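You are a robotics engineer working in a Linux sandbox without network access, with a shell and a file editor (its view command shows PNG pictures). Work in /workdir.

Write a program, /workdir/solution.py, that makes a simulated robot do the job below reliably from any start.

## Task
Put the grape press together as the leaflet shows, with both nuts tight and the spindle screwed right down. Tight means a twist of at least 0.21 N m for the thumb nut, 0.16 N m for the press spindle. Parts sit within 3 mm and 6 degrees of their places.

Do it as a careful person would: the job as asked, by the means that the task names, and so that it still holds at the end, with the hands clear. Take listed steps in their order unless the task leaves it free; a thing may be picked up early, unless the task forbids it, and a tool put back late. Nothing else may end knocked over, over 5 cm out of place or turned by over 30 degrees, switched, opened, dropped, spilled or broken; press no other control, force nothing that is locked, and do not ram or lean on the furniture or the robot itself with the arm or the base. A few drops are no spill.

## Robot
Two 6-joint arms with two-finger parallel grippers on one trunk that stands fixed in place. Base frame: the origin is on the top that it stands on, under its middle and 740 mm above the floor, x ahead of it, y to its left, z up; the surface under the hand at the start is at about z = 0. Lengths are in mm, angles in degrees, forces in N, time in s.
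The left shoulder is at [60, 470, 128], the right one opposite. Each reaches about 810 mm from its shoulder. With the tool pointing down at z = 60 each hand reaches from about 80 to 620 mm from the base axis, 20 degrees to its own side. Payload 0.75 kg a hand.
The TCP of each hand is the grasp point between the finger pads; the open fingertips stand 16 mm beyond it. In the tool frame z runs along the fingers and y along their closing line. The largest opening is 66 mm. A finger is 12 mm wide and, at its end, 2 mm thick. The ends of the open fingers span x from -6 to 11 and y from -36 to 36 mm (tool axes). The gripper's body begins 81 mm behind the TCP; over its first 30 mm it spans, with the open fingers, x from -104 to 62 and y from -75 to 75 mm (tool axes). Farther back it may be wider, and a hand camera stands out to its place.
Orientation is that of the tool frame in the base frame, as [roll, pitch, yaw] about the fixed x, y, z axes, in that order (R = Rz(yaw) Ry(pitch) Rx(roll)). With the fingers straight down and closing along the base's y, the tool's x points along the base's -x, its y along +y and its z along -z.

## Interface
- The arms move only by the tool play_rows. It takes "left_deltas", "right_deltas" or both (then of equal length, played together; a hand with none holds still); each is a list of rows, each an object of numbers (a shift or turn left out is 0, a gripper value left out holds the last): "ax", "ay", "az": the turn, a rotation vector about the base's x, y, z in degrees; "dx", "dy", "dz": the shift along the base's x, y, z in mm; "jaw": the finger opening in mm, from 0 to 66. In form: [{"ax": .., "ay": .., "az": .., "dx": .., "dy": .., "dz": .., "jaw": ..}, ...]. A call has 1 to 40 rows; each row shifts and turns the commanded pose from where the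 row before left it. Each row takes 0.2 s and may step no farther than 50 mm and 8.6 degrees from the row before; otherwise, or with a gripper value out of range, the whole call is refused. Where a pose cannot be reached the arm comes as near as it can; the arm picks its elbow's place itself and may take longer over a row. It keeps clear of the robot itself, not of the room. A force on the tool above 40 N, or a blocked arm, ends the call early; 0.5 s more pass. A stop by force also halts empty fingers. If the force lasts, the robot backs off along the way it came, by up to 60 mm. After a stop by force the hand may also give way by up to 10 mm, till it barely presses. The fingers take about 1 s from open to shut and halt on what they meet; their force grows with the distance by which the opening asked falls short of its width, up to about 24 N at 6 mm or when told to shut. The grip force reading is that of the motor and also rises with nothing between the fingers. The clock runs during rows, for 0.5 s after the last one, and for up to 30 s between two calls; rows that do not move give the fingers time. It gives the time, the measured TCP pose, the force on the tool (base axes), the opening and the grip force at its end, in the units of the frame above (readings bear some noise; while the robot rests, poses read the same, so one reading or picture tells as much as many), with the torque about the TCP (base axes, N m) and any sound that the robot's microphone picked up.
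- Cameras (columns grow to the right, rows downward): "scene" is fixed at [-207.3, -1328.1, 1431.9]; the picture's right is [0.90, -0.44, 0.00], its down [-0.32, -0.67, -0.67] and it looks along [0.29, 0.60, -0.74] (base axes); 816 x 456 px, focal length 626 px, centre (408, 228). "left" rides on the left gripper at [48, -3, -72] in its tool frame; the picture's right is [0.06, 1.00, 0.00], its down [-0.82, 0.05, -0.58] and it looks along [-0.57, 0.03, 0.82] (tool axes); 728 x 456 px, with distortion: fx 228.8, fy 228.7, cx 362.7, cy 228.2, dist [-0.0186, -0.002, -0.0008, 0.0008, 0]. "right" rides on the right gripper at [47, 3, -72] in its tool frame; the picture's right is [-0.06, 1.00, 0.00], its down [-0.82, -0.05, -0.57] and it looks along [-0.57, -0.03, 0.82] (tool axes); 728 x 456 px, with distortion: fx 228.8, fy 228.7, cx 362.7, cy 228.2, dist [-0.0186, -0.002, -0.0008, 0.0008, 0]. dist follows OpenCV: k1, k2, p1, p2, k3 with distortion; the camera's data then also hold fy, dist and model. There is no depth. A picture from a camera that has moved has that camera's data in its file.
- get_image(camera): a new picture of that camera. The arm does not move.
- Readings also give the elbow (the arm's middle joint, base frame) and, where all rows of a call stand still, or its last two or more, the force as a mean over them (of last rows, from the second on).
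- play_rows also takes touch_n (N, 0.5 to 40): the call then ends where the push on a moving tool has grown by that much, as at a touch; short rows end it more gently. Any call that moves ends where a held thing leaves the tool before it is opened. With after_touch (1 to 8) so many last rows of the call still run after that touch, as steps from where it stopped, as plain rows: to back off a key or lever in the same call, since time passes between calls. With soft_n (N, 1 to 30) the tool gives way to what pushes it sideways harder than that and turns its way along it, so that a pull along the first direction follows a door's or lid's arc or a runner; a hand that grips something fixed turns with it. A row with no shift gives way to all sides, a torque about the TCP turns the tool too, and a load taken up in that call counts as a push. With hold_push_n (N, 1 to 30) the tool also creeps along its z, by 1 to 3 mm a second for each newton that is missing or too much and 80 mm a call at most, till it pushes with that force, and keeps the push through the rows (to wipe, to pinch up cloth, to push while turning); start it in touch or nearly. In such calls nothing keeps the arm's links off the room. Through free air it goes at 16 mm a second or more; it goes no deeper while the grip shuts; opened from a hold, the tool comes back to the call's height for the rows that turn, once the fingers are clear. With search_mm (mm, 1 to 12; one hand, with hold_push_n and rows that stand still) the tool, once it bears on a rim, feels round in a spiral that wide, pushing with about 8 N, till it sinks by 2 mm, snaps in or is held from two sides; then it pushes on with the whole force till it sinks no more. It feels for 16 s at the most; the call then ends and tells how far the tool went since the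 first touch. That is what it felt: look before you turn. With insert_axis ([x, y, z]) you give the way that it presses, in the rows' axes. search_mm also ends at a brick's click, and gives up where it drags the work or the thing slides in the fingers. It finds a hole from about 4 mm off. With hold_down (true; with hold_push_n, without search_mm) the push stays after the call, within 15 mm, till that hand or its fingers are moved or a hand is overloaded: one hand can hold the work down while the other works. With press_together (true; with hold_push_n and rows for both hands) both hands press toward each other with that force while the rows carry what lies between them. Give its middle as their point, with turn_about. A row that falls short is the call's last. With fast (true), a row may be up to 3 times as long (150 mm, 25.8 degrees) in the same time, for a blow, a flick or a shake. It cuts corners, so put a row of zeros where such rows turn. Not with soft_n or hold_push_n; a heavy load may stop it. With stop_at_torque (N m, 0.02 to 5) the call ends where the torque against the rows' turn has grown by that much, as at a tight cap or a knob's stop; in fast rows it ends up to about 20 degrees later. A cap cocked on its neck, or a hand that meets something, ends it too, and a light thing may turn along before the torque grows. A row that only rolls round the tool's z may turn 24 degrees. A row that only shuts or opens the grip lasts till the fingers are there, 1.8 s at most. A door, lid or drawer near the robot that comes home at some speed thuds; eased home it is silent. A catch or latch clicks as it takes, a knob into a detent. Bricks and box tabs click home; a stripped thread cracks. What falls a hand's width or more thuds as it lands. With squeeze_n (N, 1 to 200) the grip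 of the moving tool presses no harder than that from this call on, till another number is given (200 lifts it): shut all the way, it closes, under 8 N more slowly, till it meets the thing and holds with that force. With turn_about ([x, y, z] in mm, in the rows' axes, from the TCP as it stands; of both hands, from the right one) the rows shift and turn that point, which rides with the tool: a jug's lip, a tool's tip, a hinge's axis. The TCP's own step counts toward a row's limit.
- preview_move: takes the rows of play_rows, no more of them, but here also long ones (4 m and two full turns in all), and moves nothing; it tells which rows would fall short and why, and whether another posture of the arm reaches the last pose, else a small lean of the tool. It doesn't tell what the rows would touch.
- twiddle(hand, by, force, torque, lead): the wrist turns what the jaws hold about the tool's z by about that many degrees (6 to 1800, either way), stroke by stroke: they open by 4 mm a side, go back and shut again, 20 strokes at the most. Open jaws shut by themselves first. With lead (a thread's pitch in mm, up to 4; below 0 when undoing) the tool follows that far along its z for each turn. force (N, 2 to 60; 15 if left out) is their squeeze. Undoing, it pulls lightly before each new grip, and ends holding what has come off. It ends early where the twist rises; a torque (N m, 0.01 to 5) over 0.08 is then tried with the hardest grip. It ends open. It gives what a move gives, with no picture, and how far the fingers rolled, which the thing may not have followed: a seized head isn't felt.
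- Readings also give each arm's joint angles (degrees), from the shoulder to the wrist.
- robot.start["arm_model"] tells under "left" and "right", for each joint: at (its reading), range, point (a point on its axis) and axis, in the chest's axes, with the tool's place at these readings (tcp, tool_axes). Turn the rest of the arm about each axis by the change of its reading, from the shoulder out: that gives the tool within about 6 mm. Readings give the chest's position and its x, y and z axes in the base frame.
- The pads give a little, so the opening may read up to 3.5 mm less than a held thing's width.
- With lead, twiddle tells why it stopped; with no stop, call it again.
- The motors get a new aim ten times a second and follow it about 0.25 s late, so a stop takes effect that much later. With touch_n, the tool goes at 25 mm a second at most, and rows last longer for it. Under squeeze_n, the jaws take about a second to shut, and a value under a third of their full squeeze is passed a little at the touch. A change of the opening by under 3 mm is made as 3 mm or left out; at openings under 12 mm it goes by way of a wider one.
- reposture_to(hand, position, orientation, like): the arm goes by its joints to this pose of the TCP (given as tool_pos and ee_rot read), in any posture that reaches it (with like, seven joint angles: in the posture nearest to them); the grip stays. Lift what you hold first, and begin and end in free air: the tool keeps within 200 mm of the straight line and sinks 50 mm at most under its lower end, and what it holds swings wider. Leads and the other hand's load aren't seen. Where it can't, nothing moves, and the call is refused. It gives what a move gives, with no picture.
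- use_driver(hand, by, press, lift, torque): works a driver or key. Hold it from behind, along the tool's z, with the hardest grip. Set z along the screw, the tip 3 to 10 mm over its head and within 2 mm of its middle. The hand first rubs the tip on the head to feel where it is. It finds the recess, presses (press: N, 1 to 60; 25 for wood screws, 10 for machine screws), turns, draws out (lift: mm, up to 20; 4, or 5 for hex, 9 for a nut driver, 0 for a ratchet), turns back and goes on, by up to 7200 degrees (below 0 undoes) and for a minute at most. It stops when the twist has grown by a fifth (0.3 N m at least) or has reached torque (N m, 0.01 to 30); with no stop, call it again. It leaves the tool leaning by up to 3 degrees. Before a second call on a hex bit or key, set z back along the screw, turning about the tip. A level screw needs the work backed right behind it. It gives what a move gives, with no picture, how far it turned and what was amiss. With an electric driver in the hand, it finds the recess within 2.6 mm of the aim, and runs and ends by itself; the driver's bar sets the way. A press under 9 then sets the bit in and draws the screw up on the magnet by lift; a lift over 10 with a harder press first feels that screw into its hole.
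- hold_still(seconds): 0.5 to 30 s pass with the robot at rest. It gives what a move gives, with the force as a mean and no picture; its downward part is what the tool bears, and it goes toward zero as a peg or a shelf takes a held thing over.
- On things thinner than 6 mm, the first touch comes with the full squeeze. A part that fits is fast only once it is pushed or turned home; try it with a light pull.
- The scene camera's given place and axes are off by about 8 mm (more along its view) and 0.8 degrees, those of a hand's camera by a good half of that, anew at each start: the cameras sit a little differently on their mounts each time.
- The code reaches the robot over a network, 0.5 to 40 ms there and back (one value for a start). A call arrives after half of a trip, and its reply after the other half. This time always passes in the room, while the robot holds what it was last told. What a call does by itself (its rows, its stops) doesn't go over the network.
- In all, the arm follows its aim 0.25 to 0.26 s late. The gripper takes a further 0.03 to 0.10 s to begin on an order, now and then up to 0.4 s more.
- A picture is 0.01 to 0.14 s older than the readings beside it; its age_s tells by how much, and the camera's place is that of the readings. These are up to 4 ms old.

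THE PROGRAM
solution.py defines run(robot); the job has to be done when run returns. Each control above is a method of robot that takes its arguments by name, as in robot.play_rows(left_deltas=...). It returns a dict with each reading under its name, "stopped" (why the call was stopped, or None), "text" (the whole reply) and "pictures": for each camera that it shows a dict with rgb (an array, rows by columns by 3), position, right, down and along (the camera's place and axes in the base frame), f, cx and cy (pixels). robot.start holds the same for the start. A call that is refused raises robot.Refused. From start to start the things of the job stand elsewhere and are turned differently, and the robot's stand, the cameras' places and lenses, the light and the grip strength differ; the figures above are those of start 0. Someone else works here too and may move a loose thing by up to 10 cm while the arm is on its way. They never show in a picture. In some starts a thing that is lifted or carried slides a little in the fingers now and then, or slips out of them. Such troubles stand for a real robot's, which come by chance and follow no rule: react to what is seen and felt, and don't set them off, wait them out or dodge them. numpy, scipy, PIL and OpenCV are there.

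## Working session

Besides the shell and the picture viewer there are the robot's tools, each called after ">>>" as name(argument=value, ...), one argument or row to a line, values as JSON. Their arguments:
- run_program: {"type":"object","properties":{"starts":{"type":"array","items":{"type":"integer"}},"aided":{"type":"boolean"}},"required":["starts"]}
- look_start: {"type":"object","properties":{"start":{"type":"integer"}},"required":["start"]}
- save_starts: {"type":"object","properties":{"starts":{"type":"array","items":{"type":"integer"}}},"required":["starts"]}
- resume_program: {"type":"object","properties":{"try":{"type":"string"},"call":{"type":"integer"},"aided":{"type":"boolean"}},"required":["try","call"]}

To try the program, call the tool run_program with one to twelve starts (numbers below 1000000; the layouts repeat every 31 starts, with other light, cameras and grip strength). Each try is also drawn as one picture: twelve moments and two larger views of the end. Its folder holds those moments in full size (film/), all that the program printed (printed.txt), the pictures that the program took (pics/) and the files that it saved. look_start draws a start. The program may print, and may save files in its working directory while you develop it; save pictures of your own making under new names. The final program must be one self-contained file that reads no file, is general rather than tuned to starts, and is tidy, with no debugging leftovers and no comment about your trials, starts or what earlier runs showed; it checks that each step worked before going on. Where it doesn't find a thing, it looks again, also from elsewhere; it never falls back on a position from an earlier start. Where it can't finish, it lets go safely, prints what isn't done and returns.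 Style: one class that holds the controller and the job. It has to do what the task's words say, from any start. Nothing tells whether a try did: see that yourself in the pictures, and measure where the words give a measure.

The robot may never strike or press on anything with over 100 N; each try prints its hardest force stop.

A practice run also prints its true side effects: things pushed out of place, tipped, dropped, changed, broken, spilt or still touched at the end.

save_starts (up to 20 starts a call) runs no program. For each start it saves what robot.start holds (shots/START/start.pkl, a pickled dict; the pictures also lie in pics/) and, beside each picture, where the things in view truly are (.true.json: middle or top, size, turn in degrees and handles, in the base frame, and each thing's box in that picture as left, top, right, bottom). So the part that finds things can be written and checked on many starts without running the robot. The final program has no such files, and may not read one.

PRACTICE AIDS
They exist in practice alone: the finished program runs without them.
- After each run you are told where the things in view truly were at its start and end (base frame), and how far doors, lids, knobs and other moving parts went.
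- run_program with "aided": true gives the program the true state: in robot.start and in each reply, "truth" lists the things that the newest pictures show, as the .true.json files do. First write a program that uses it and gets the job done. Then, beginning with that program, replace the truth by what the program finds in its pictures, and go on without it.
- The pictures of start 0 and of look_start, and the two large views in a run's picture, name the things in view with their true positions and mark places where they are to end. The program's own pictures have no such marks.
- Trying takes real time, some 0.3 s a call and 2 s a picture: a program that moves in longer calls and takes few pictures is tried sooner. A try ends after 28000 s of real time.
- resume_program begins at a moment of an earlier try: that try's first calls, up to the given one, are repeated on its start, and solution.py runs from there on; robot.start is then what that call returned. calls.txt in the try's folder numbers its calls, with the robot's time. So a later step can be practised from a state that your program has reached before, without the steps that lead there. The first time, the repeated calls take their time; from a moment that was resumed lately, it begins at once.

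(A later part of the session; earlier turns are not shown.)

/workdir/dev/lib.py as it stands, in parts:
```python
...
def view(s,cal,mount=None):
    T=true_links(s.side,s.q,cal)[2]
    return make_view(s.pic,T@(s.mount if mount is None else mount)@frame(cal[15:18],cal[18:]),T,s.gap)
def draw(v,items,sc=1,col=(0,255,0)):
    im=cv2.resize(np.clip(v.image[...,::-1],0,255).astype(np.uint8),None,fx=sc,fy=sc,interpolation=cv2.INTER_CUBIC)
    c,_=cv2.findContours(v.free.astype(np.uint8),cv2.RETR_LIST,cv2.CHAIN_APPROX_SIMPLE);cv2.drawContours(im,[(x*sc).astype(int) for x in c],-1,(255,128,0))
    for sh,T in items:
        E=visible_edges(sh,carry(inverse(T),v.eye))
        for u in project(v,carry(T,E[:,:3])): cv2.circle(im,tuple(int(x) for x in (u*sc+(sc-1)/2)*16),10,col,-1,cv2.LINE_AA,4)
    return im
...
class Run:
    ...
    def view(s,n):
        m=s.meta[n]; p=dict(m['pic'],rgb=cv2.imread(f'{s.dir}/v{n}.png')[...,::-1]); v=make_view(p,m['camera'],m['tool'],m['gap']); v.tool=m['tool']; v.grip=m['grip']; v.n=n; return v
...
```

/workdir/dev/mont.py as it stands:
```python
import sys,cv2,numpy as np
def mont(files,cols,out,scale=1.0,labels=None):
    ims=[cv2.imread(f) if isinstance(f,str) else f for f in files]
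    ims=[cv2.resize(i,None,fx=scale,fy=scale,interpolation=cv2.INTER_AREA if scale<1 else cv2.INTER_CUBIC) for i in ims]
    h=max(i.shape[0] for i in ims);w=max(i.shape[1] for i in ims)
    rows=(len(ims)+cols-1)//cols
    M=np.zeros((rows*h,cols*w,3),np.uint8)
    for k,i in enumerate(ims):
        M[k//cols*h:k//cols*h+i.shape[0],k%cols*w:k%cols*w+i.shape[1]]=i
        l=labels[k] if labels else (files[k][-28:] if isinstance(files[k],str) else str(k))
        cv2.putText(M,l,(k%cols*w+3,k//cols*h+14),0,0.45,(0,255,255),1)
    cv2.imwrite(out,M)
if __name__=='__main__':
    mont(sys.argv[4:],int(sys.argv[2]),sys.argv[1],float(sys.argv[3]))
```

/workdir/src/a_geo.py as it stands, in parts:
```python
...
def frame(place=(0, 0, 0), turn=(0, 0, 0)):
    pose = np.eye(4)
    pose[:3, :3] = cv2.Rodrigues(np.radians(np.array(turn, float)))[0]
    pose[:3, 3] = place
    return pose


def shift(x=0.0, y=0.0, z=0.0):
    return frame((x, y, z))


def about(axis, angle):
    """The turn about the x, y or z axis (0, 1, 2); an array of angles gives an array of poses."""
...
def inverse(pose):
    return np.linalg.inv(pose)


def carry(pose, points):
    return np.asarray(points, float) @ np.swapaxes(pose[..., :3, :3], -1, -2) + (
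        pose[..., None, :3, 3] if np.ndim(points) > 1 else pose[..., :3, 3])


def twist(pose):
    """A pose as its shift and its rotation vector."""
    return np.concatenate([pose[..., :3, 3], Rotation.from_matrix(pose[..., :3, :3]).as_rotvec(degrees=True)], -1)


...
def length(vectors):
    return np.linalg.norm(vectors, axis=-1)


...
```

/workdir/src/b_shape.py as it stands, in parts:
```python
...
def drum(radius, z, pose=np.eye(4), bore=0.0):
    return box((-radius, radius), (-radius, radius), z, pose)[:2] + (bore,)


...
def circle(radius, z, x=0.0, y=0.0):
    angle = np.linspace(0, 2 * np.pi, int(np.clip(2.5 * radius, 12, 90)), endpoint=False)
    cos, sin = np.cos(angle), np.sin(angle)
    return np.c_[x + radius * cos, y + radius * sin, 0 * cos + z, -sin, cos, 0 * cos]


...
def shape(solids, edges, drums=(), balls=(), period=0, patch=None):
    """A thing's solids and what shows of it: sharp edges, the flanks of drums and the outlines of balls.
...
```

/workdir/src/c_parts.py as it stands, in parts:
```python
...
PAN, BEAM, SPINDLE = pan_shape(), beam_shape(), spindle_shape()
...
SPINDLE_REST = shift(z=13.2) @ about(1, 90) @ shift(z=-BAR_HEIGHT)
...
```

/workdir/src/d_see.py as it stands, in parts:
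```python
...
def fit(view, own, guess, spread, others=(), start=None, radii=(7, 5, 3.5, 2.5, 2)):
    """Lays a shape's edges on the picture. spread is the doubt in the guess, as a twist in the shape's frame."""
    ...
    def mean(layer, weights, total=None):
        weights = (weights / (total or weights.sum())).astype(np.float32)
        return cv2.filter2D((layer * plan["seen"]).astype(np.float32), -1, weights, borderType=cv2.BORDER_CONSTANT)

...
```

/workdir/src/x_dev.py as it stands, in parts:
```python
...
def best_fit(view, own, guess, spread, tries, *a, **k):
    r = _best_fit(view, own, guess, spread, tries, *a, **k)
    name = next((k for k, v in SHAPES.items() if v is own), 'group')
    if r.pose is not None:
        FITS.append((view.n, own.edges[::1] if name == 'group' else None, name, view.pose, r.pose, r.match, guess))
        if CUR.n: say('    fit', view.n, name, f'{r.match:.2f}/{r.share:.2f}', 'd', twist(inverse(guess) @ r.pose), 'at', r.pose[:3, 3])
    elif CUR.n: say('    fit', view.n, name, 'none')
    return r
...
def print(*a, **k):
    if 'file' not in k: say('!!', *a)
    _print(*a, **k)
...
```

```bash
cd /workdir; grep -v "oak stave\|grape press" runs/034_start0/log.txt | cut -c1-190 | head -120; ls runs/034_start0
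```

```text
658 pick spindle right at [ 255.8 -574.4   10.7] w 9 tilt 1 cost 7.3 to [119.1 -39.1  13.2]
    fit 661 group 0.52/0.83 d [-3.6 -3.1 -2.7 -1.7  0.1  0.5] at [ 191.  -551.3   -2.7]
    fit 665 SPINDLE 0.41/0.91 d [ 0.7  0.3 -0.5 -0.4 -0.2  0.8] at [ 260.3 -572.7   10. ]
    fit 667 group 0.56/0.85 d [ 4.4  2.8 -1.  -1.6 -3.3 -0.8] at [ 186.  -552.8   -1. ]
    fit 670 SPINDLE 0.54/0.89 d [ 0.6 -0.9 -0.7  0.3  0.   0.1] at [ 256.2 -574.2    7.3]
676   gap 9.2
    fit 678 SPINDLE 0.50/0.72 d [-2.3 -0.9 -1.1  0.1  0.8 -0.8] at [117.6 -41.9  35.3]
    fit 678 SPINDLE 0.50/0.72 d [-1.4 -0.8 -1.   0.3  0.3 -1.2] at [117.7 -41.9  34.3]
678   sight True grip change [ 1.   1.1 -1.  -0.8  0.8  0.1] on base  tilt 91.1
680   height -1.1 of 0 off [-0.8 -0.5] F [1.2, 1.1, 5.0] gap 9.2
683 pick spindle right at [119.1 -39.1  13.2] w 9 tilt 38 cost 3.3 to [ 386.6 -117.8  155.8]
    fit 685 group 0.57/0.84 d [-2.6  0.8 -0.5 -0.9  0.9  0.6] at [168.7 -87.6  -0.5]
    fit 690 SPINDLE 0.55/0.90 d [-1.1  0.3 -0.1 -0.  -0.3 -0.3] at [117.7 -37.   14.9]
694   gap 9.2
== spindle held call 694 t=1033 cpu=4
    fit 696 SPINDLE 0.49/0.72 d [-3.4 -1.2 -0.7 -1.2  2.5 -2.3] at [ 390.2 -121.1  197.5]
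    fit 696 SPINDLE 0.57/0.72 d [-3.8 -2.6 -0.5 -2.7  2.7 -3.9] at [ 391.6 -121.5  197.7]
    fit 696 group 0.69/0.56 d [-0.3 -1.  -0.7 -0.2 -0.  -0.1] at [ 386.3 -118.    -0.7]
696   sight True grip change [ 0.3 -1.  -0.9  2.5 -2.6  0.5] on base [  2.8   3.5 198.2  -4.3  -3.9 178.1] tilt 3.6
    fit 698 SPINDLE 0.57/0.74 d [-7.5 -0.7 -0.3 -0.5  6.2 -0.8] at [ 387.4 -120.7  187.9]
    fit 698 SPINDLE 0.55/0.73 d [-0.5 -1.5  0.  -1.4  0.4 -2.1] at [ 389.5 -117.3  187.7]
    fit 698 group 0.62/0.53 d [-0.2  0.2 -0.1 -0.1  0.1  0.3] at [ 386.6 -117.8   -0.1]
698   sight True grip change [-0.1 -0.4  0.3  6.2 -1.   0. ] on base [   2.3    0.9  188.     5.2   -1.  -178.7] tilt 3.3
704   line_up 6 calls; miss [ 0.4 -0.5 -0.1] ang [ 1. -1. -0.] lead [ 0.1  0.2  0.  -0.  -0.1  0.1  0.2  0.2  0.2  0.3  0.  -0.1]
    fit 705 SPINDLE 0.58/0.74 d [-8.3 -0.7 -0.1 -0.5  7.  -0.7] at [ 386.1 -120.1  186.6]
    fit 705 SPINDLE 0.53/0.73 d [ 3.3 -2.1 -0.1 -2.  -3.  -3.4] at [ 388.6 -116.1  186.6]
    fit 705 group 0.64/0.47 d [-0.4 -0.1 -0.2 -0.1  0.1 -0.2] at [ 386.5 -117.4   -0.2]
705   sight True grip change [-0.1 -0.2  0.3  7.  -0.9 -0. ] on base [   2.3   -0.4  186.8   -0.5    1.4 -179.7] tilt 1.0
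707   line_up 2 calls; miss [-0.1  0.4  0.4] ang [ 0.5 -1.3  0.4] lead [ 0.1  0.1 -0.  -0.  -0.1  0.1  0.2  0.1  0.2  0.3  0.  -0. ]
708   height 21.7 of 23 off [1.  1.1] F [-4.0, -2.9, 0.7] gap 9.2
709   height 21.4 of 23 off [1.6 2.9] F [-5.4, -4.3, 3.0] gap 9.2
    fit 711 SPINDLE 0.48/0.73 d [-5.  -1.6 -0.5 -1.5  3.4  0.2] at [ 388.3 -114.6  190.9]
    fit 711 SPINDLE 0.62/0.72 d [ 2.6 -1.7  2.5 -2.  -4.3 -2.5] at [ 389.  -115.5  193.3]
    fit 711 group 0.64/0.47 d [ 0.5  0.2 -0.  -0.   0.1  0. ] at [ 386.7 -118.    -0. ]
711   sight True grip change [0. 0. 0. 0. 0. 0.] on base [ -2.9   2.1 193.3   8.   -5.1 177.4] tilt 6.2
716   line_up 5 calls; miss [-0.3 -0.3 -0.6] ang [ 0.2 -0.8  0. ] lead [ 0.1  0.1 -0.2 -0.2 -0.   0.   0.2  0.2  0.   0.2  0.1  0.2]
    fit 717 SPINDLE 0.51/0.72 d [-0.   0.1 -1.5  0.3  0.8 -0.7] at [ 385.6 -118.8  182.7]
    fit 717 SPINDLE 0.52/0.72 d [-0.9 -1.4 -2.3 -1.1  2.  -2.1] at [ 387.1 -119.8  182. ]
    fit 717 group 0.60/0.50 d [ 0.3 -0.6  0.  -0.2 -0.  -0. ] at [ 386.  -118.2    0. ]
717   sight True grip change [-0.4 -1.1  1.4  0.7 -0.4  0.7] on base [  0.7  -0.8 182.7  -0.7  -1.  179.4] tilt 0.6
720   line_up 3 calls; miss [ 0.5 -0.3  0.2] ang [ 0.5 -1.  -0.2] lead [ 0.1  0.1 -0.2 -0.1 -0.   0.3  0.1  0.1 -0.1  0.   0.1  0.1]
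721   height 17.9 of 23 off [1.4 0. ] F [-8.9, -4.6, -4.9] gap 9.2
722   height 0.4 of 23 off [2. 0.] F [1.1, 0.9, 1.9] gap 9.2
== spindle on call 725 t=1069 cpu=8
726 stance right 2
    fit 728 group 0.70/0.47 d [ 1.1  1.3  0.  -0.  -0.  -0.3] at [ 387.2 -119.3    0. ]
    fit 728 SPINDLE 0.42/0.92 d [ 0.5 -0.1 -0.2 -0.2  0.3  2.1] at [ 387.5 -118.7  154.9]
    fit 728 SPINDLE 0.38/0.94 d [ 0.1 -0.1 -0.7  1.4  0.2  1.5] at [ 387.4 -119.2  160.4]
    fit 728 SPINDLE 0.36/0.92 d [ 0.   0.2 -3.2 -0.2  0.6  0.1] at [ 387.1 -119.2  164.9]
    fit 733 group 0.68/0.57 d [-0.6 -0.8 -0.2 -0.1 -0.  -0.1] at [ 386.5 -118.7   -0.2]
    fit 733 SPINDLE 0.36/0.86 d [ 0.  -0.1 -0.5  0.1  0.   0.4] at [ 386.8 -118.6  154.3]
    fit 733 SPINDLE 0.33/0.85 d [-0.1  0.  -5.2 -0.2 -0.2 -0.1] at [ 386.6 -118.7  149.7]
    fit 733 SPINDLE 0.40/0.91 d [-0.  -0.1  0.7 -0.1  0.1 -0.6] at [ 386.8 -118.6  155.6]
    fit 733 SPINDLE 0.34/0.77 d [-0.1 -0.1  0.9 -0.3 -0.1  2.4] at [ 386.7 -118.7  155.8]
    fit 733 SPINDLE 0.32/0.94 d [-0.   0.   0.6  0.  -0.  -0.1] at [ 386.7 -118.6  155.4]
    fit 733 SPINDLE 0.40/0.81 d [-0.1 -0.  -5.   0.2 -0.3 -0.5] at [ 386.6 -118.7  149.8]
    fit 733 SPINDLE 0.31/0.94 d [-0.  -0.1  0.2  0.3  0.  -0.5] at [ 386.8 -118.5  155.1]
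    fit 733 SPINDLE 0.33/0.86 d [-0.1 -0.1  0.6  0.3 -0.1  0.2] at [ 386.8 -118.5  155.5]
Traceback (most recent call last):
  File "solution.py", line 1829, in run
    script(d)
    ~~~~~~^^^
  File "solution.py", line 1838, in script
    d.screw_down(sp); d.mark('spindle'); d.scene('pan')
    ~~~~~~~~~~~~^^^^
  File "solution.py", line 1536, in screw_down
    self.gauge(arm, thing)
    ~~~~~~~~~~^^^^^^^^^^^^
  File "solution.py", line 1811, in gauge
    p = thing.pose; super().gauge(arm, thing); say(s.robot.n, '  gauge', (inverse(s.pan.pose) @ thing.pose)[:3, 3], 'change', twist(inverse(p) @ thing.pose)[[2, 5]])
                    ~~~~~~~~~~~~~^^^^^^^^^^^^
  File "solution.py", line 1470, in gauge
    raise Setback(f"the {thing.name} is not seen on its thread")
<run_path>.Setback: the spindle is not seen on its thread

!! FAILED 733 Setback('the spindle is not seen on its thread')
== end call 733 t=1078 cpu=11
calls.txt
film
film.png
joints.pkl
log.txt
meta.pkl
pics
printed.txt
scene726.png
solution.py
state694.pkl
state725.pkl
state733.pkl
trace.txt
v661.png
v665.png
v667.png
v670.png
v678.png
v685.png
v690.png
v696.png
v698.png
v705.png
v711.png
v717.png
v728.png
v733.png
```

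```bash
cd /workdir/dev; cat sh.py lib.py full.py
```

```text
"""sh.py run scale x0 y0 x1 y1 n... : pictures with fits"""
from lib import *
R=Run(sys.argv[1]);sc=int(sys.argv[2]);x0,y0,x1,y1=map(int,sys.argv[3:7]);ims=[]
for n in sys.argv[7:]:
    if n[0]=='s': ims.append(cv2.resize(cv2.imread(f'{R.dir}/scene{n[1:]}.png')[90:90+(y1-y0)//2,300:300+(x1-x0)//2],None,fx=2*sc,fy=2*sc,interpolation=cv2.INTER_CUBIC))
    elif n[0]=='r': ims.append(cv2.resize(cv2.imread(f'{R.dir}/v{n[1:]}.png')[y0:y1,x0:x1],None,fx=sc,fy=sc,interpolation=cv2.INTER_CUBIC))
    else: ims.append(R.show(int(n),sc)[y0*sc:y1*sc,x0*sc:x1*sc])
c=min(len(ims),max(1,1900//((x1-x0)*sc)))
mont(ims,c,'/workdir/tmp/a.png',1,sys.argv[7:])
import sys,pickle,glob,time
src=''.join(open(f).read() for f in sorted(glob.glob('/workdir/src/[a-d]_*.py')))
exec(compile(src,'src','exec'))
from mont import mont
np.set_printoptions(linewidth=200,suppress=True,precision=2)
def reading(r,h):
    T=frame(r[h+'_tool_pos']);T[:3,:3]=Rotation.from_euler('xyz',r[h+'_ee_rot'],degrees=True).as_matrix();return T
def campose(p):
    T=frame(p['position']);T[:3,:3]=Rotation.from_matrix(np.c_[p['right'],p['down'],p['along']]).as_matrix();return T
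def shots(f):
    L=pickle.load(open(f,'rb'));S=[];last=None
    for e in L:
        n,k,r=e[:3]
        if n=='get_image':
            h=k['camera']
            if h=='scene' or last is None: S.append(None);continue
            p=r['pictures'][h];T=reading(last,h)
            S.append(Record(side=h,pic=p,q=solve(h,T),gap=last[h+'_finger_gap'],mount=inverse(T)@campose(p),truth=r.get('truth',[])))
        elif 'left_tool_pos' in r: last=r
    return S
def view(s,cal,mount=None):
    T=true_links(s.side,s.q,cal)[2]
    return make_view(s.pic,T@(s.mount if mount is None else mount)@frame(cal[15:18],cal[18:]),T,s.gap)
def draw(v,items,sc=1,col=(0,255,0)):
    im=cv2.resize(np.clip(v.image[...,::-1],0,255).astype(np.uint8),None,fx=sc,fy=sc,interpolation=cv2.INTER_CUBIC)
    c,_=cv2.findContours(v.free.astype(np.uint8),cv2.RETR_LIST,cv2.CHAIN_APPROX_SIMPLE);cv2.drawContours(im,[(x*sc).astype(int) for x in c],-1,(255,128,0))
    for sh,T in items:
        E=visible_edges(sh,carry(inverse(T),v.eye))
        for u in project(v,carry(T,E[:,:3])): cv2.circle(im,tuple(int(x) for x in (u*sc+(sc-1)/2)*16),10,col,-1,cv2.LINE_AA,4)
    return im
def ground(v,u,z):
    p=cv2.undistortPoints(np.array([[u]],float),np.array([[v.focal[0],0,v.centre[0]],[0,v.focal[1],v.centre[1]],[0,0,1]]),np.array(v.lens,float))[0,0]
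    d=v.pose[:3,:3]@[*p,1];return v.eye+d*(z-v.eye[2])/d[2]
class Run:
    def __init__(s,name):
        s.dir=glob.glob(f'/workdir/runs/{name}*')[0]; s.meta,s.fits=pickle.load(open(s.dir+'/meta.pkl','rb'))
    def view(s,n):
        m=s.meta[n]; p=dict(m['pic'],rgb=cv2.imread(f'{s.dir}/v{n}.png')[...,::-1]); v=make_view(p,m['camera'],m['tool'],m['gap']); v.tool=m['tool']; v.grip=m['grip']; v.n=n; return v
    def show(s,n,sc=1,only=None):
        v=s.view(n); items=[(globals()[f[2]] if f[1] is None else shape([],[f[1]]),f[4]) for f in s.fits if f[0]==n and (only is None or f[2]==only)]
        return draw(v,items,sc)
import sys,pickle,glob,time,io,os
os.chdir('/workdir/tmp')
src=''.join(open(f).read() for f in sorted(glob.glob('/workdir/src/[a-j]_*.py')))
exec(compile(src,'src','exec'))
_lib=open('/workdir/dev/lib.py').read(); sys.path.insert(0,'/workdir/dev'); exec(_lib[_lib.index('from mont'):])
SHAPES={k:v for k,v in globals().items() if isinstance(v,Record) and hasattr(v,'solids')}
class Up(pickle.Unpickler):
    def persistent_load(s,k): return SHAPES[k]
def state(run,n):
    d=Assembler.__new__(Assembler); vars(d).update(Up(open(glob.glob(f'/workdir/runs/{run}*/state{n}.pkl')[0],'rb')).load()); return d
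```

```bash
cd /workdir/dev; python sh.py 034 3 210 20 520 300 r665 665 r705 705 r733 r728
```

```text
(no output)
```

View /workdir/tmp/a.png

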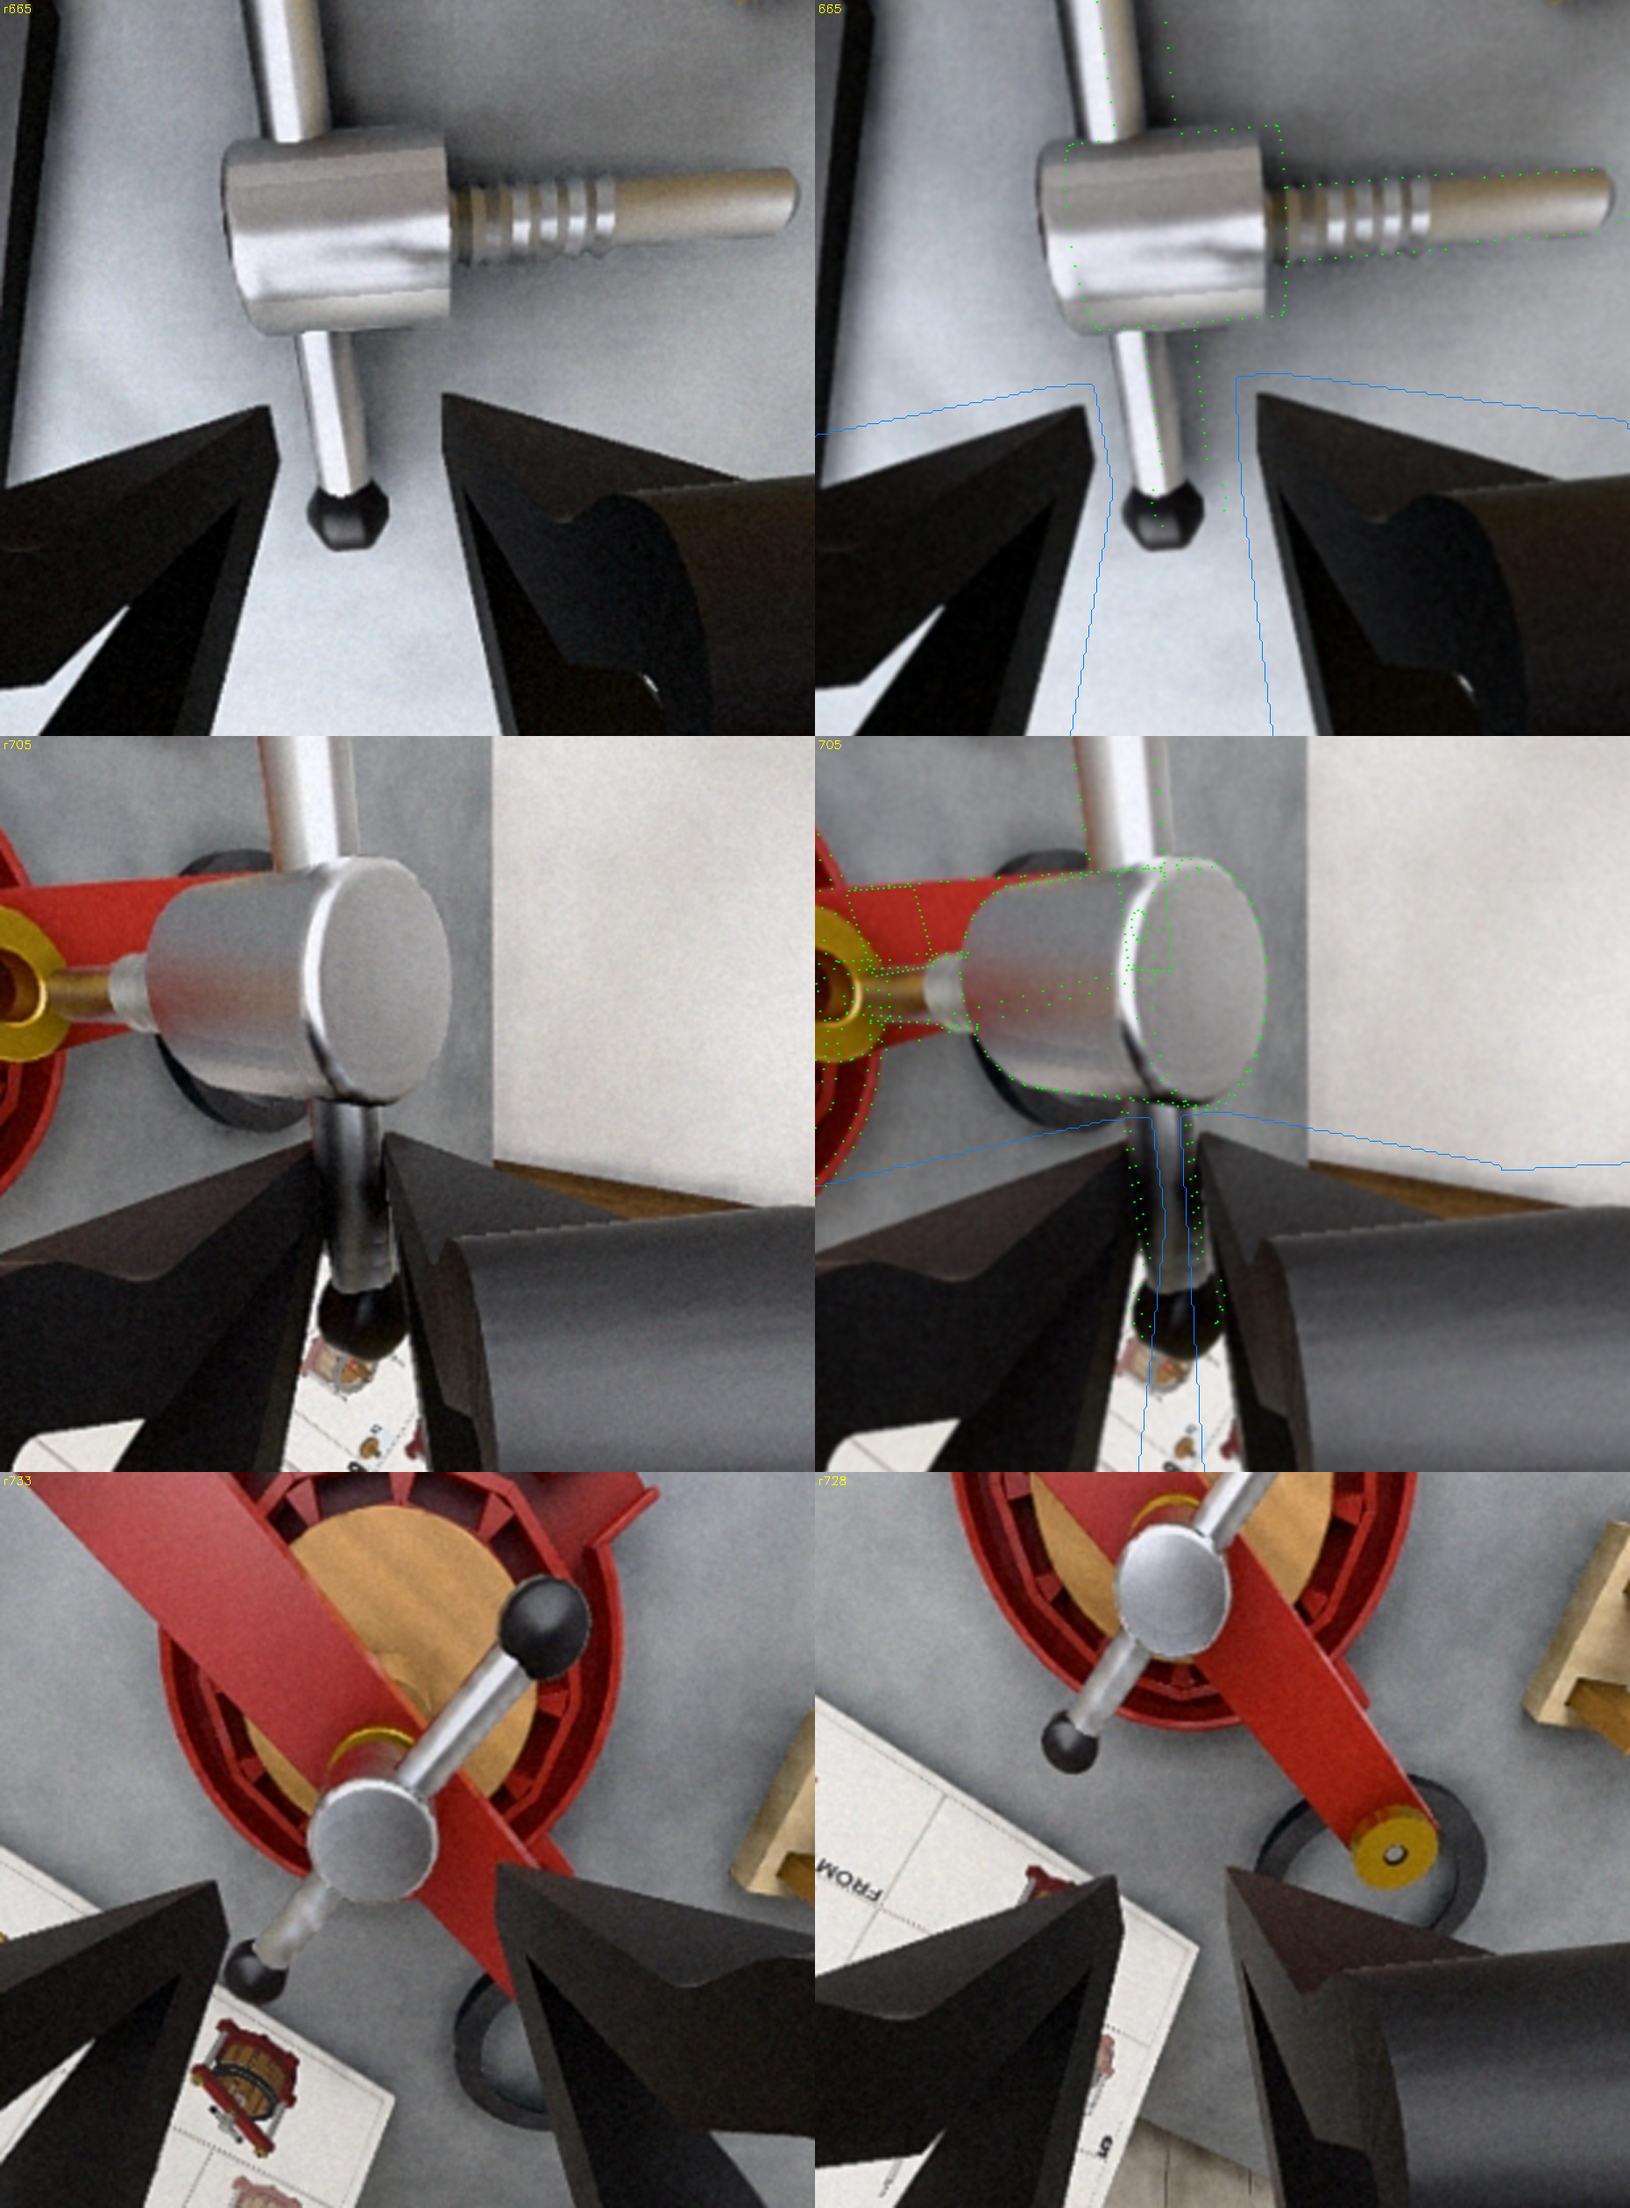

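```bash
cd /workdir/dev; cat > sp1.py <<'E'
from lib import *
R=Run('034')
ims=[]
for n,box_ in ((733,(250,40,490,260)),(690,(200,0,560,260)),(670,(240,0,560,260)),(717,(170,0,430,270))):
    v=R.view(n)
    f=[f for f in R.fits if f[0]==n and f[2]=='SPINDLE']; g=max(f,key=lambda f:f[5])
    r=best_fit(v,SPINDLE,g[4],(3,3,3,3,3,3),40,enough=1)
    print(n,g[5],r.match,twist(inverse(g[4])@r.pose))
    x0,y0,x1,y1=box_; im=draw(v,[(SPINDLE,r.pose)],4)[y0*4:y1*4,x0*4:x1*4]; ims.append(cv2.copyMakeBorder(im,0,1080-im.shape[0],0,1440-im.shape[1],0))
mont(ims,2,'/workdir/tmp/a.png',0.7,['733','690','670','717'])
E
python sp1.py
```

```text
733 0.40284425401424406 0.4247682225530143 [-1.69  1.81 -0.89  1.94 -3.86 -1.79]
690 0.5541414028070498 0.5571060124656046 [-0.58  0.25 -0.35  0.66  1.25 -4.12]
670 0.5423049049320131 0.576387390215735 [-2.4  -1.6  -0.03 -0.2   0.94  1.25]
717 0.5246519631923373 0.543343469902107 [-0.04  0.29 -0.13  0.26  0.08 -0.51]
```

View /workdir/tmp/a.png

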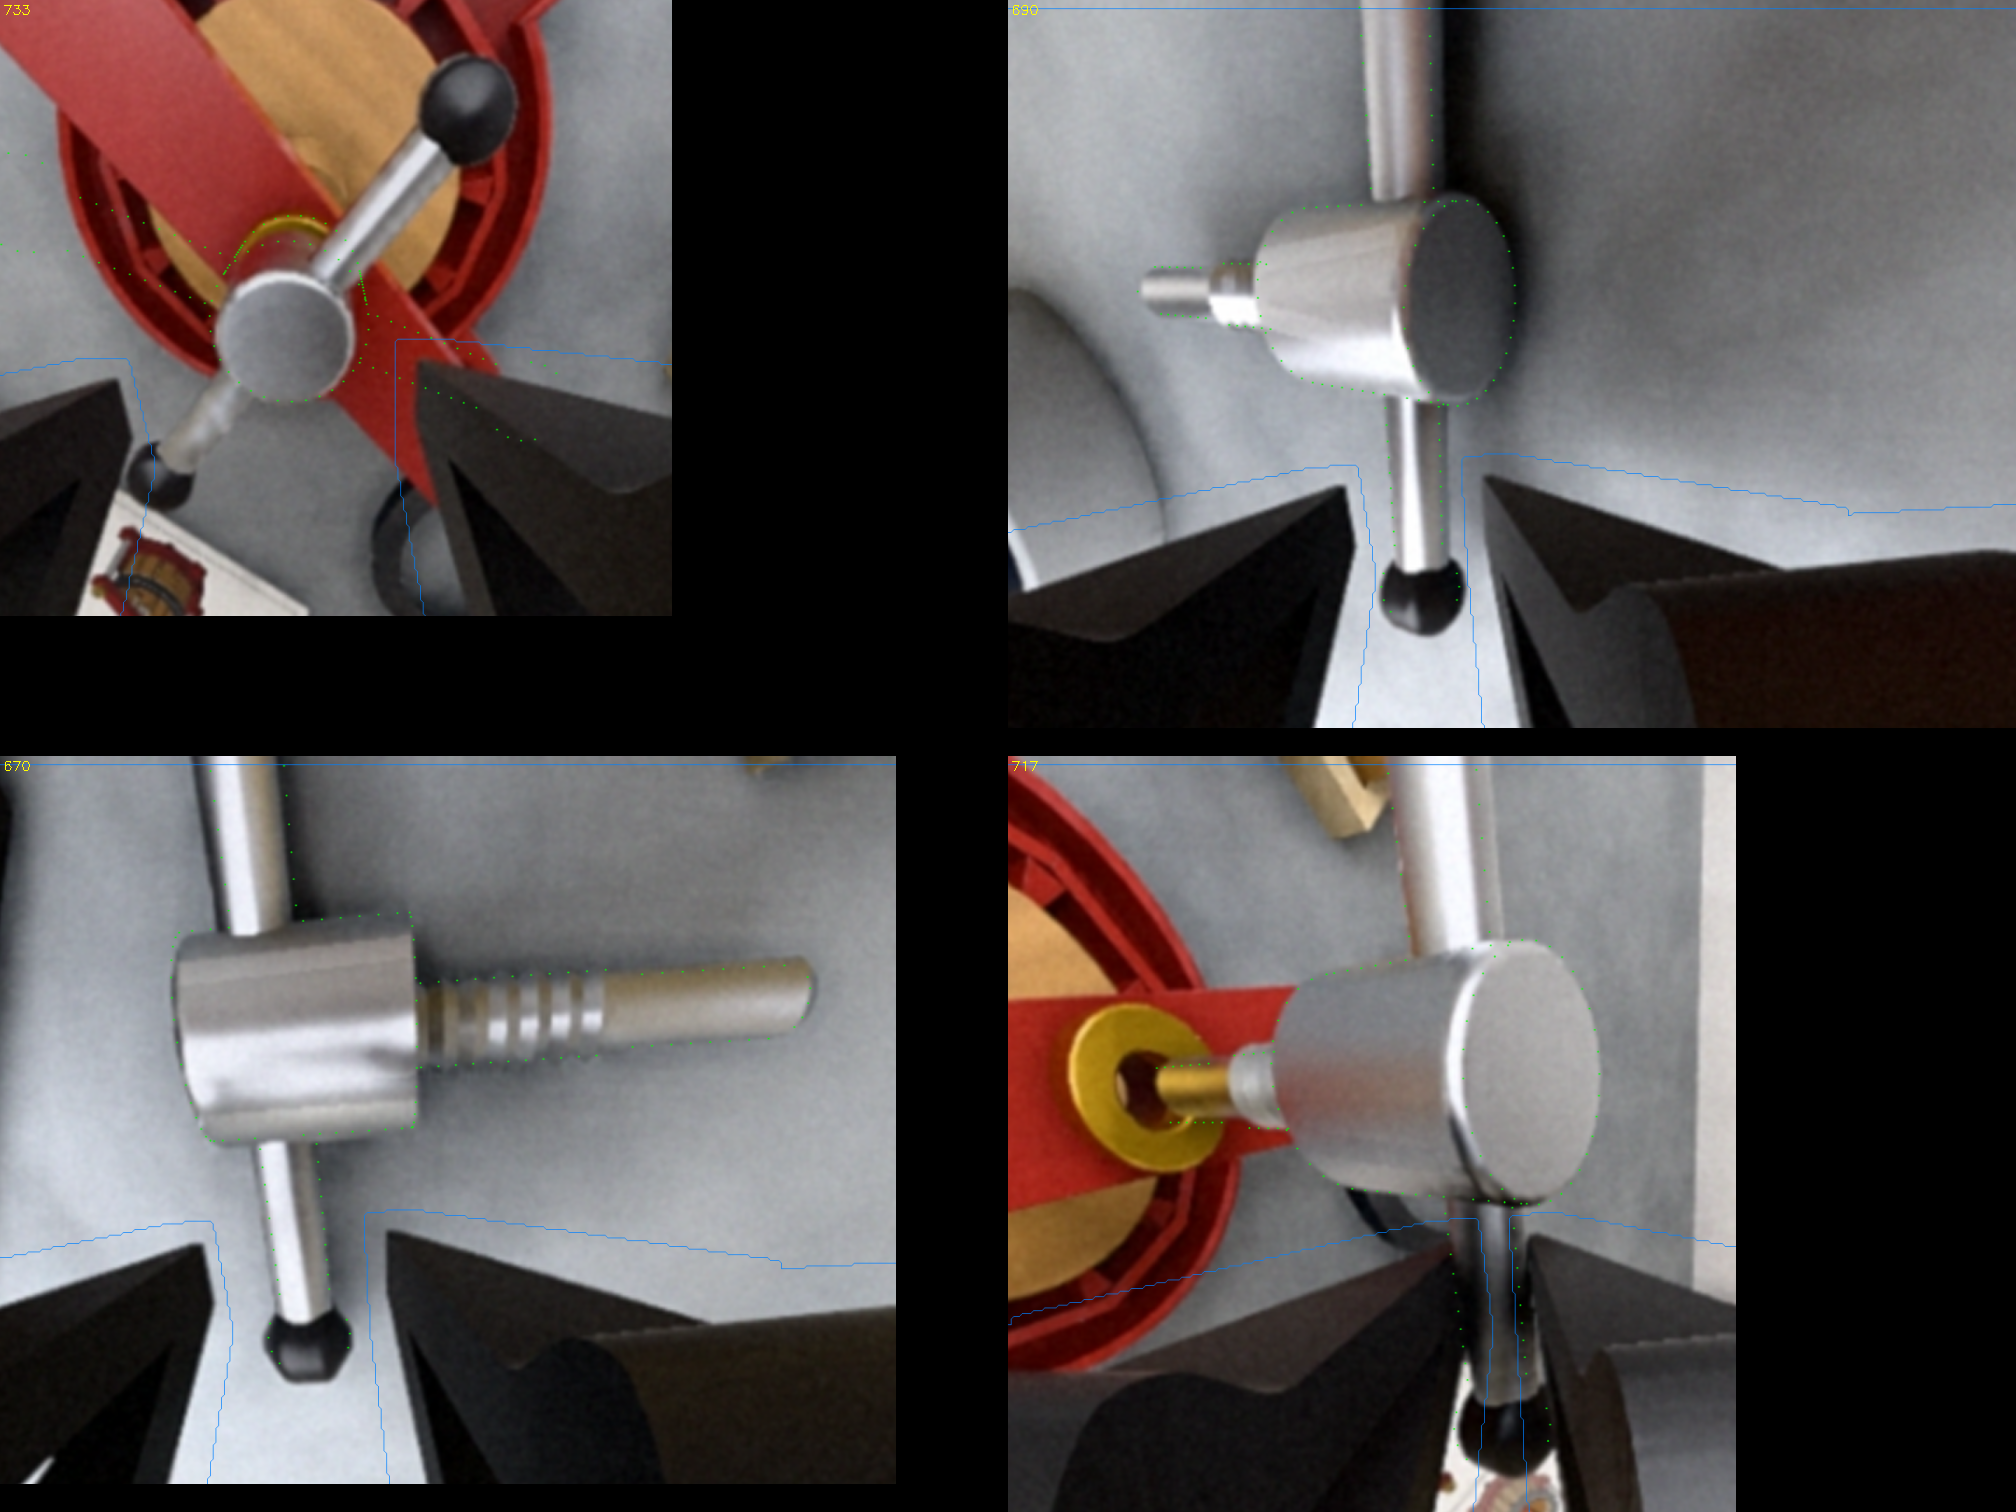

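```bash
cd /workdir/dev; cat > sp2.py <<'E'
from lib import *
R=Run('034')
def make(bar=72,rb=4.4,rh=13.2,top=83,bot=53,ch=1.0,kn=48.4,rk=7.5,rt=4.4,rs=5.2,t0=0):
    B = shift(z=bar) @ about(0, 90)
    drums = [drum(rt, (t0+1, 23)), drum(rs, (25, bot)), drum(rh, (bot, top-ch)), drum(rb, (-41, 41), B)]
    knobs = [drum(5, (side * 43.5, side * 53), B) for side in (-1, 1)]
    return shape(drums + knobs, [circle(rh, bot), circle(rh, top-ch), circle(3.4, t0)], drums, [((0, side * kn, bar), rk) for side in (-1, 1)], 180)
if __name__=='__main__':
  S=make()
  for n in (728,733):
    v=R.view(n); f=[f for f in R.fits if f[0]==n and f[2]=='SPINDLE'][0]; P=[f for f in R.fits if f[0]==n and f[2]=='group'][0][4]
    res=[(best_fit(v,S,f[6]@shift(z=dz)@about(2,a),(.7,.7,3,1,1,8),2),a,dz) for a in range(-90,90,10) for dz in (3,-3,-9,-15,-21)]
    res.sort(key=lambda r:-r[0].match)
    for r,a,dz in res[:4]: print(n,a,dz,round(r.match,2),twist(inverse(P)@r.pose))
E
python sp2.py; grep -n "" ../runs/034_start0/trace.txt | sed -n '/720 play/,$p' | cut -c1-200
```

```text
728 10 -21 0.66 [  -0.03   -0.07  137.56    0.28    0.13 -171.89]
728 10 -15 0.66 [  -0.     -0.19  138.34    0.22    0.16 -171.93]
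728 10 -9 0.64 [   0.05   -0.26  139.94    0.13    0.32 -171.91]
728 30 -15 0.53 [  -0.     -0.03  138.51    0.14    0.34 -150.03]
733 10 -15 0.66 [   0.15   -0.15  137.66    0.03    0.07 -172.19]
733 10 -21 0.62 [  -0.01   -0.03  135.94    0.38   -0.28 -171.75]
733 -90 -15 0.58 [  0.11  -0.14 136.8   -0.03  -0.03  91.39]
733 -80 -21 0.55 [  0.05  -0.08 135.62  -0.44   0.04 101.86]
50:720 play_ r 1 d [ 0.1  0.1  0.3  0.  -0.   0. ] p [ 409.3 -127.9  258.9] q [26.8  7.  92.3 56.6 62.9  8.7] F [-8.2, -4.3, -5.4] T [0.09, -0.19, -0.2] g 9.2 24.0 
51:721 play_ r 4 d [  2.7   1.4 -10.7  -0.6   1.2   0. ] p [ 411.8 -126.4  249.5] q [26.8  8.3 92.1 56.4 62.9  8.6] F [-8.9, -4.6, -4.9] T [0.12, -0.21, -0.26] g 9.2 23.8 
52:722 play_ r 7 d [  2.   -3.2 -23.6  -0.1  -0.1  -0.3] p [ 411.9 -126.8  232.3] q [26.7  8.8 94.9 58.5 61.   4.7] F [1.1, 0.9, 1.9] T [-0.09, 0.1, 0.25] g 9.2 23.7 
53:723 play_ r 1 d [-2.7  0.  15.5  0.9 -1.9  0.4] p [ 411.9 -126.8  232.2] q [26.7  8.8 94.9 58.5 61.1  4.5] F [-1.9, -0.2, -4.5] T [-0.08, 0.03, -0.05] g 9.2 24.1 
54:724 play_ r 1 d [0 0 0 0 0 0] p [ 411.8 -126.7  232.3] q [26.7  8.8 94.9 58.4 61.   4.9] F [-0.2, -0.6, -3.6] T [-0.1, 0.04, 0.13] g 17.4 0.0 
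55:725 play_ r 6 d [ -2.  -23.4  14.7  -0.3   0.1  -0.1] p [ 413.6 -149.   249.6] q [23.6  6.4 94.9 58.  64.5  4.7] F [7.5, 3.3, -0.3] T [0.06, -0.13, -0.23] g 17.4 0.2 
56:727 play_ r 16 d [-12.6  46.5  59.2 -44.9 -40.5  36.2] p [ 399.4 -104.2  318.5] q [ 46.9  31.5  25.8   0.7 111.5  -0.3] F [-10.1, -11.0, -10.2] T [0.23, -0.15, 0.02] g 17.4 0.0 
57:729 play_ r 1 d [0 0 0 0 0 0] p [ 399.7 -103.9  318.1] q [ 46.9  31.6  25.9   0.6 111.4  -0.3] F [-7.8, -7.3, -9.0] T [0.19, -0.17, 0.02] g 44.2 0.1 
58:730 play_ r 2 d [-16.7 -19.3 -40.   -6.2   5.1  -0.1] p [ 385.5 -120.2  266.7] q [ 47.1  26.5  44.7  -0.2 106.9  -0.6] F [11.4, 11.1, 8.3] T [-0.13, 0.25, -0.02] g 44.2 0.1 
59:731 play_ r 1 d [-0.5  0.  -0.2 -0.1  0.   0. ] p [ 384.2 -121.4  266.2] q [ 47.2  26.2  45.4  -0.2 106.8  -0.6] F [11.7, 13.4, 8.8] T [-0.14, 0.24, 0.0] g 44.2 0.0 
60:732 play_ r 1 d [-0.4 -0.2 -1.2 -0.2  0.2  0. ] p [ 383.1 -121.7  264.4] q [ 47.2  25.7  46.5  -0.2 106.2  -0.6] F [11.8, 12.1, 8.6] T [-0.16, 0.24, 0.01] g 44.2 0.0 
```

```bash
cd /workdir/dev; cat > sp3.py <<'E'
from sp2 import *
S=make(); V=[]
for n in (661,667,685,665,670,690,678,696,698,705,711,717,728,733):
    v=R.view(n); F=[f for f in R.fits if f[0]==n]
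    if n in (661,667,685): g=F[0][4]@SPINDLE_REST
    else: g=max([f for f in F if f[2]=='SPINDLE'],key=lambda f:f[5])[4]
    if n in (728,733): g=[f for f in F if f[2]=='SPINDLE'][0][6]@shift(z=-17.5)@about(2,10)
    r=best_fit(v,S,g,(4,4,4,4,4,4),30,enough=1,pivot=shift(z=60)); V.append([v,r.pose]); print(n,round(r.match,2),end='; ')
print()
p=dict(bar=72,rb=4.4,rh=13.2,top=83,ch=1.0,kn=48.4,rk=7.5,rt=4.4,rs=5.2,t0=0)
def score(p,keep=False):
    S=make(**p); t=[]
    for e in V:
        r=fit(e[0],S,e[1],(2,2,2,2,2,2),radii=(3,2.5,2,2)); t.append(r.match)
        if keep: e[1]=r.pose
    return np.mean(t),t
for it in range(2):
  for k,st in (('bar',.5),('rb',.2),('rh',.2),('top',.5),('kn',.5),('rk',.25),('rt',.2),('rs',.25),('t0',.7)):
    xs=np.arange(-3,4)*st/(1+it*.5); ys=[score({**p,k:p[k]+x})[0] for x in xs]
    p[k]=round(p[k]+xs[np.argmax(np.convolve(np.pad(ys,1,'edge'),[1,2,1],'valid'))],2); print(k,p[k],np.round(ys,3)); score(p,True)
print(p,np.round(score(p)[1],2))
pickle.dump((p,[(e[0].n,e[1]) for e in V]),open('../tmp/sp.pkl','wb'))
E
python sp3.py
```

```text
661 0.54; 667 0.48; 685 0.6; 665 0.47; 670 0.53; 690 0.54; 678 0.56; 696 0.61; 698 0.63; 705 0.62; 711 0.64; 717 0.55; 728 0.71; 733 0.64; 
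bar 72.0 [0.54 0.56 0.58 0.58 0.58 0.57 0.58]
rb 4.2 [0.57 0.58 0.59 0.59 0.58 0.58 0.58]
rh 13.2 [0.55 0.57 0.59 0.59 0.59 0.57 0.53]
top 82.5 [0.56 0.58 0.6  0.59 0.57 0.54 0.54]
kn 47.9 [0.59 0.6  0.59 0.6  0.59 0.58 0.58]
rk 8.0 [0.59 0.59 0.6  0.6  0.6  0.6  0.6 ]
rt 4.6 [0.59 0.59 0.59 0.61 0.61 0.61 0.6 ]
rs 5.7 [0.62 0.61 0.62 0.62 0.62 0.63 0.62]
t0 1.4 [0.62 0.62 0.62 0.63 0.63 0.64 0.63]
bar 72.0 [0.6  0.62 0.63 0.63 0.63 0.61 0.61]
rb 4.33 [0.61 0.62 0.63 0.64 0.64 0.63 0.63]
rh 13.2 [0.6  0.6  0.63 0.64 0.63 0.62 0.59]
top 82.5 [0.6  0.61 0.63 0.64 0.64 0.63 0.6 ]
kn 47.9 [0.63 0.64 0.64 0.64 0.64 0.63 0.63]
rk 8.0 [0.63 0.63 0.64 0.64 0.64 0.63 0.62]
rt 4.73 [0.61 0.62 0.63 0.64 0.64 0.63 0.62]
rs 5.7 [0.63 0.63 0.64 0.64 0.64 0.63 0.62]
t0 1.87 [0.64 0.65 0.64 0.64 0.65 0.65 0.64]
{'bar': np.float64(72.0), 'rb': np.float64(4.33), 'rh': np.float64(13.2), 'top': np.float64(82.5), 'ch': 1.0, 'kn': np.float64(47.9), 'rk': np.float64(8.0), 'rt': np.float64(4.73), 'rs': np.float64(5.7), 't0': np.float64(1.87)} [0.65 0.63 0.62 0.5  0.63 0.58 0.61 0.7  0.64 0.63 0.77 0.7  0.67 0.69]
```

```bash
cd /workdir/dev; cat > sp4.py <<'E'
from sp2 import *
p,V=pickle.load(open('../tmp/sp.pkl','rb'))
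rng=np.random.default_rng(0)
def variant(k,hub=1):
    S=make(**p); S.balls=S.balls*k; S.edges=np.vstack([S.edges]*hub); return S
for name,S in (('old',SPINDLE),('k1',variant(1)),('k2',variant(2)),('k3',variant(3)),('k3h2',variant(3,2))):
    out=[]
    for n,T in V:
        v=R.view(n); e=[];m=[]
        for t in range(5):
            o=np.random.default_rng(t).normal(size=6)*2
            g=T@shift(z=60)@frame(o[:3],o[3:])@shift(z=-60)
            r=best_fit(v,S,g,(3,3,3,3,3,3),8,pivot=shift(z=60)); e.append(max(length(carry(r.pose,q)-carry(T,q)) for q in ((0,0,2),(0,26,72),(0,-26,72)))); m.append(r.match)
        out.append((np.median(e),np.max(e),np.mean(m)))
    out=np.array(out); print(name,'med',out[:,0].round(1),'max',out[:,1].round(1),'match',out[:,2].mean().round(2), out[:,0].mean().round(2))
E
python sp4.py
```

```text
old med [4.6 5.9 2.6 3.7 4.  3.6 2.9 2.4 3.1 3.2 0.8 2.6 1.8 2.3] max [5.7 6.1 6.8 6.5 6.2 7.2 6.5 5.2 7.  5.1 8.9 5.8 7.7 5.8] match 0.51 3.11
k1 med [0.7 0.9 0.5 3.1 0.3 0.9 1.  1.5 2.3 2.3 0.9 0.1 1.7 0.8] max [ 2.5  3.1  7.1  7.4  7.7  6.8  7.9  7.2  4.7  6.8  6.3 10.4  6.9  5.4] match 0.59 1.21
k2 med [1.  1.4 0.7 3.2 0.3 0.8 1.  0.4 2.5 2.6 0.6 0.2 2.1 0.8] max [3.  1.7 9.6 7.3 9.  7.  7.8 7.1 4.6 6.8 6.7 6.7 6.5 5.5] match 0.59 1.25
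k3 med [1.2 1.4 0.9 2.7 2.1 0.9 3.8 0.5 2.3 2.4 0.7 0.2 2.1 0.8] max [ 2.6  2.7 10.3  5.7  9.   7.   8.1  7.3  4.7  6.4 11.   8.5  6.4  4.6] match 0.59 1.57
k3h2 med [0.9 0.9 0.5 2.4 0.2 0.5 0.8 1.  2.4 2.6 0.3 0.3 1.9 0.8] max [ 1.4  2.7 10.   9.6  4.5  6.8  7.8  6.9  9.5  6.8  6.2  5.2  6.8  5.4] match 0.61 1.13
```

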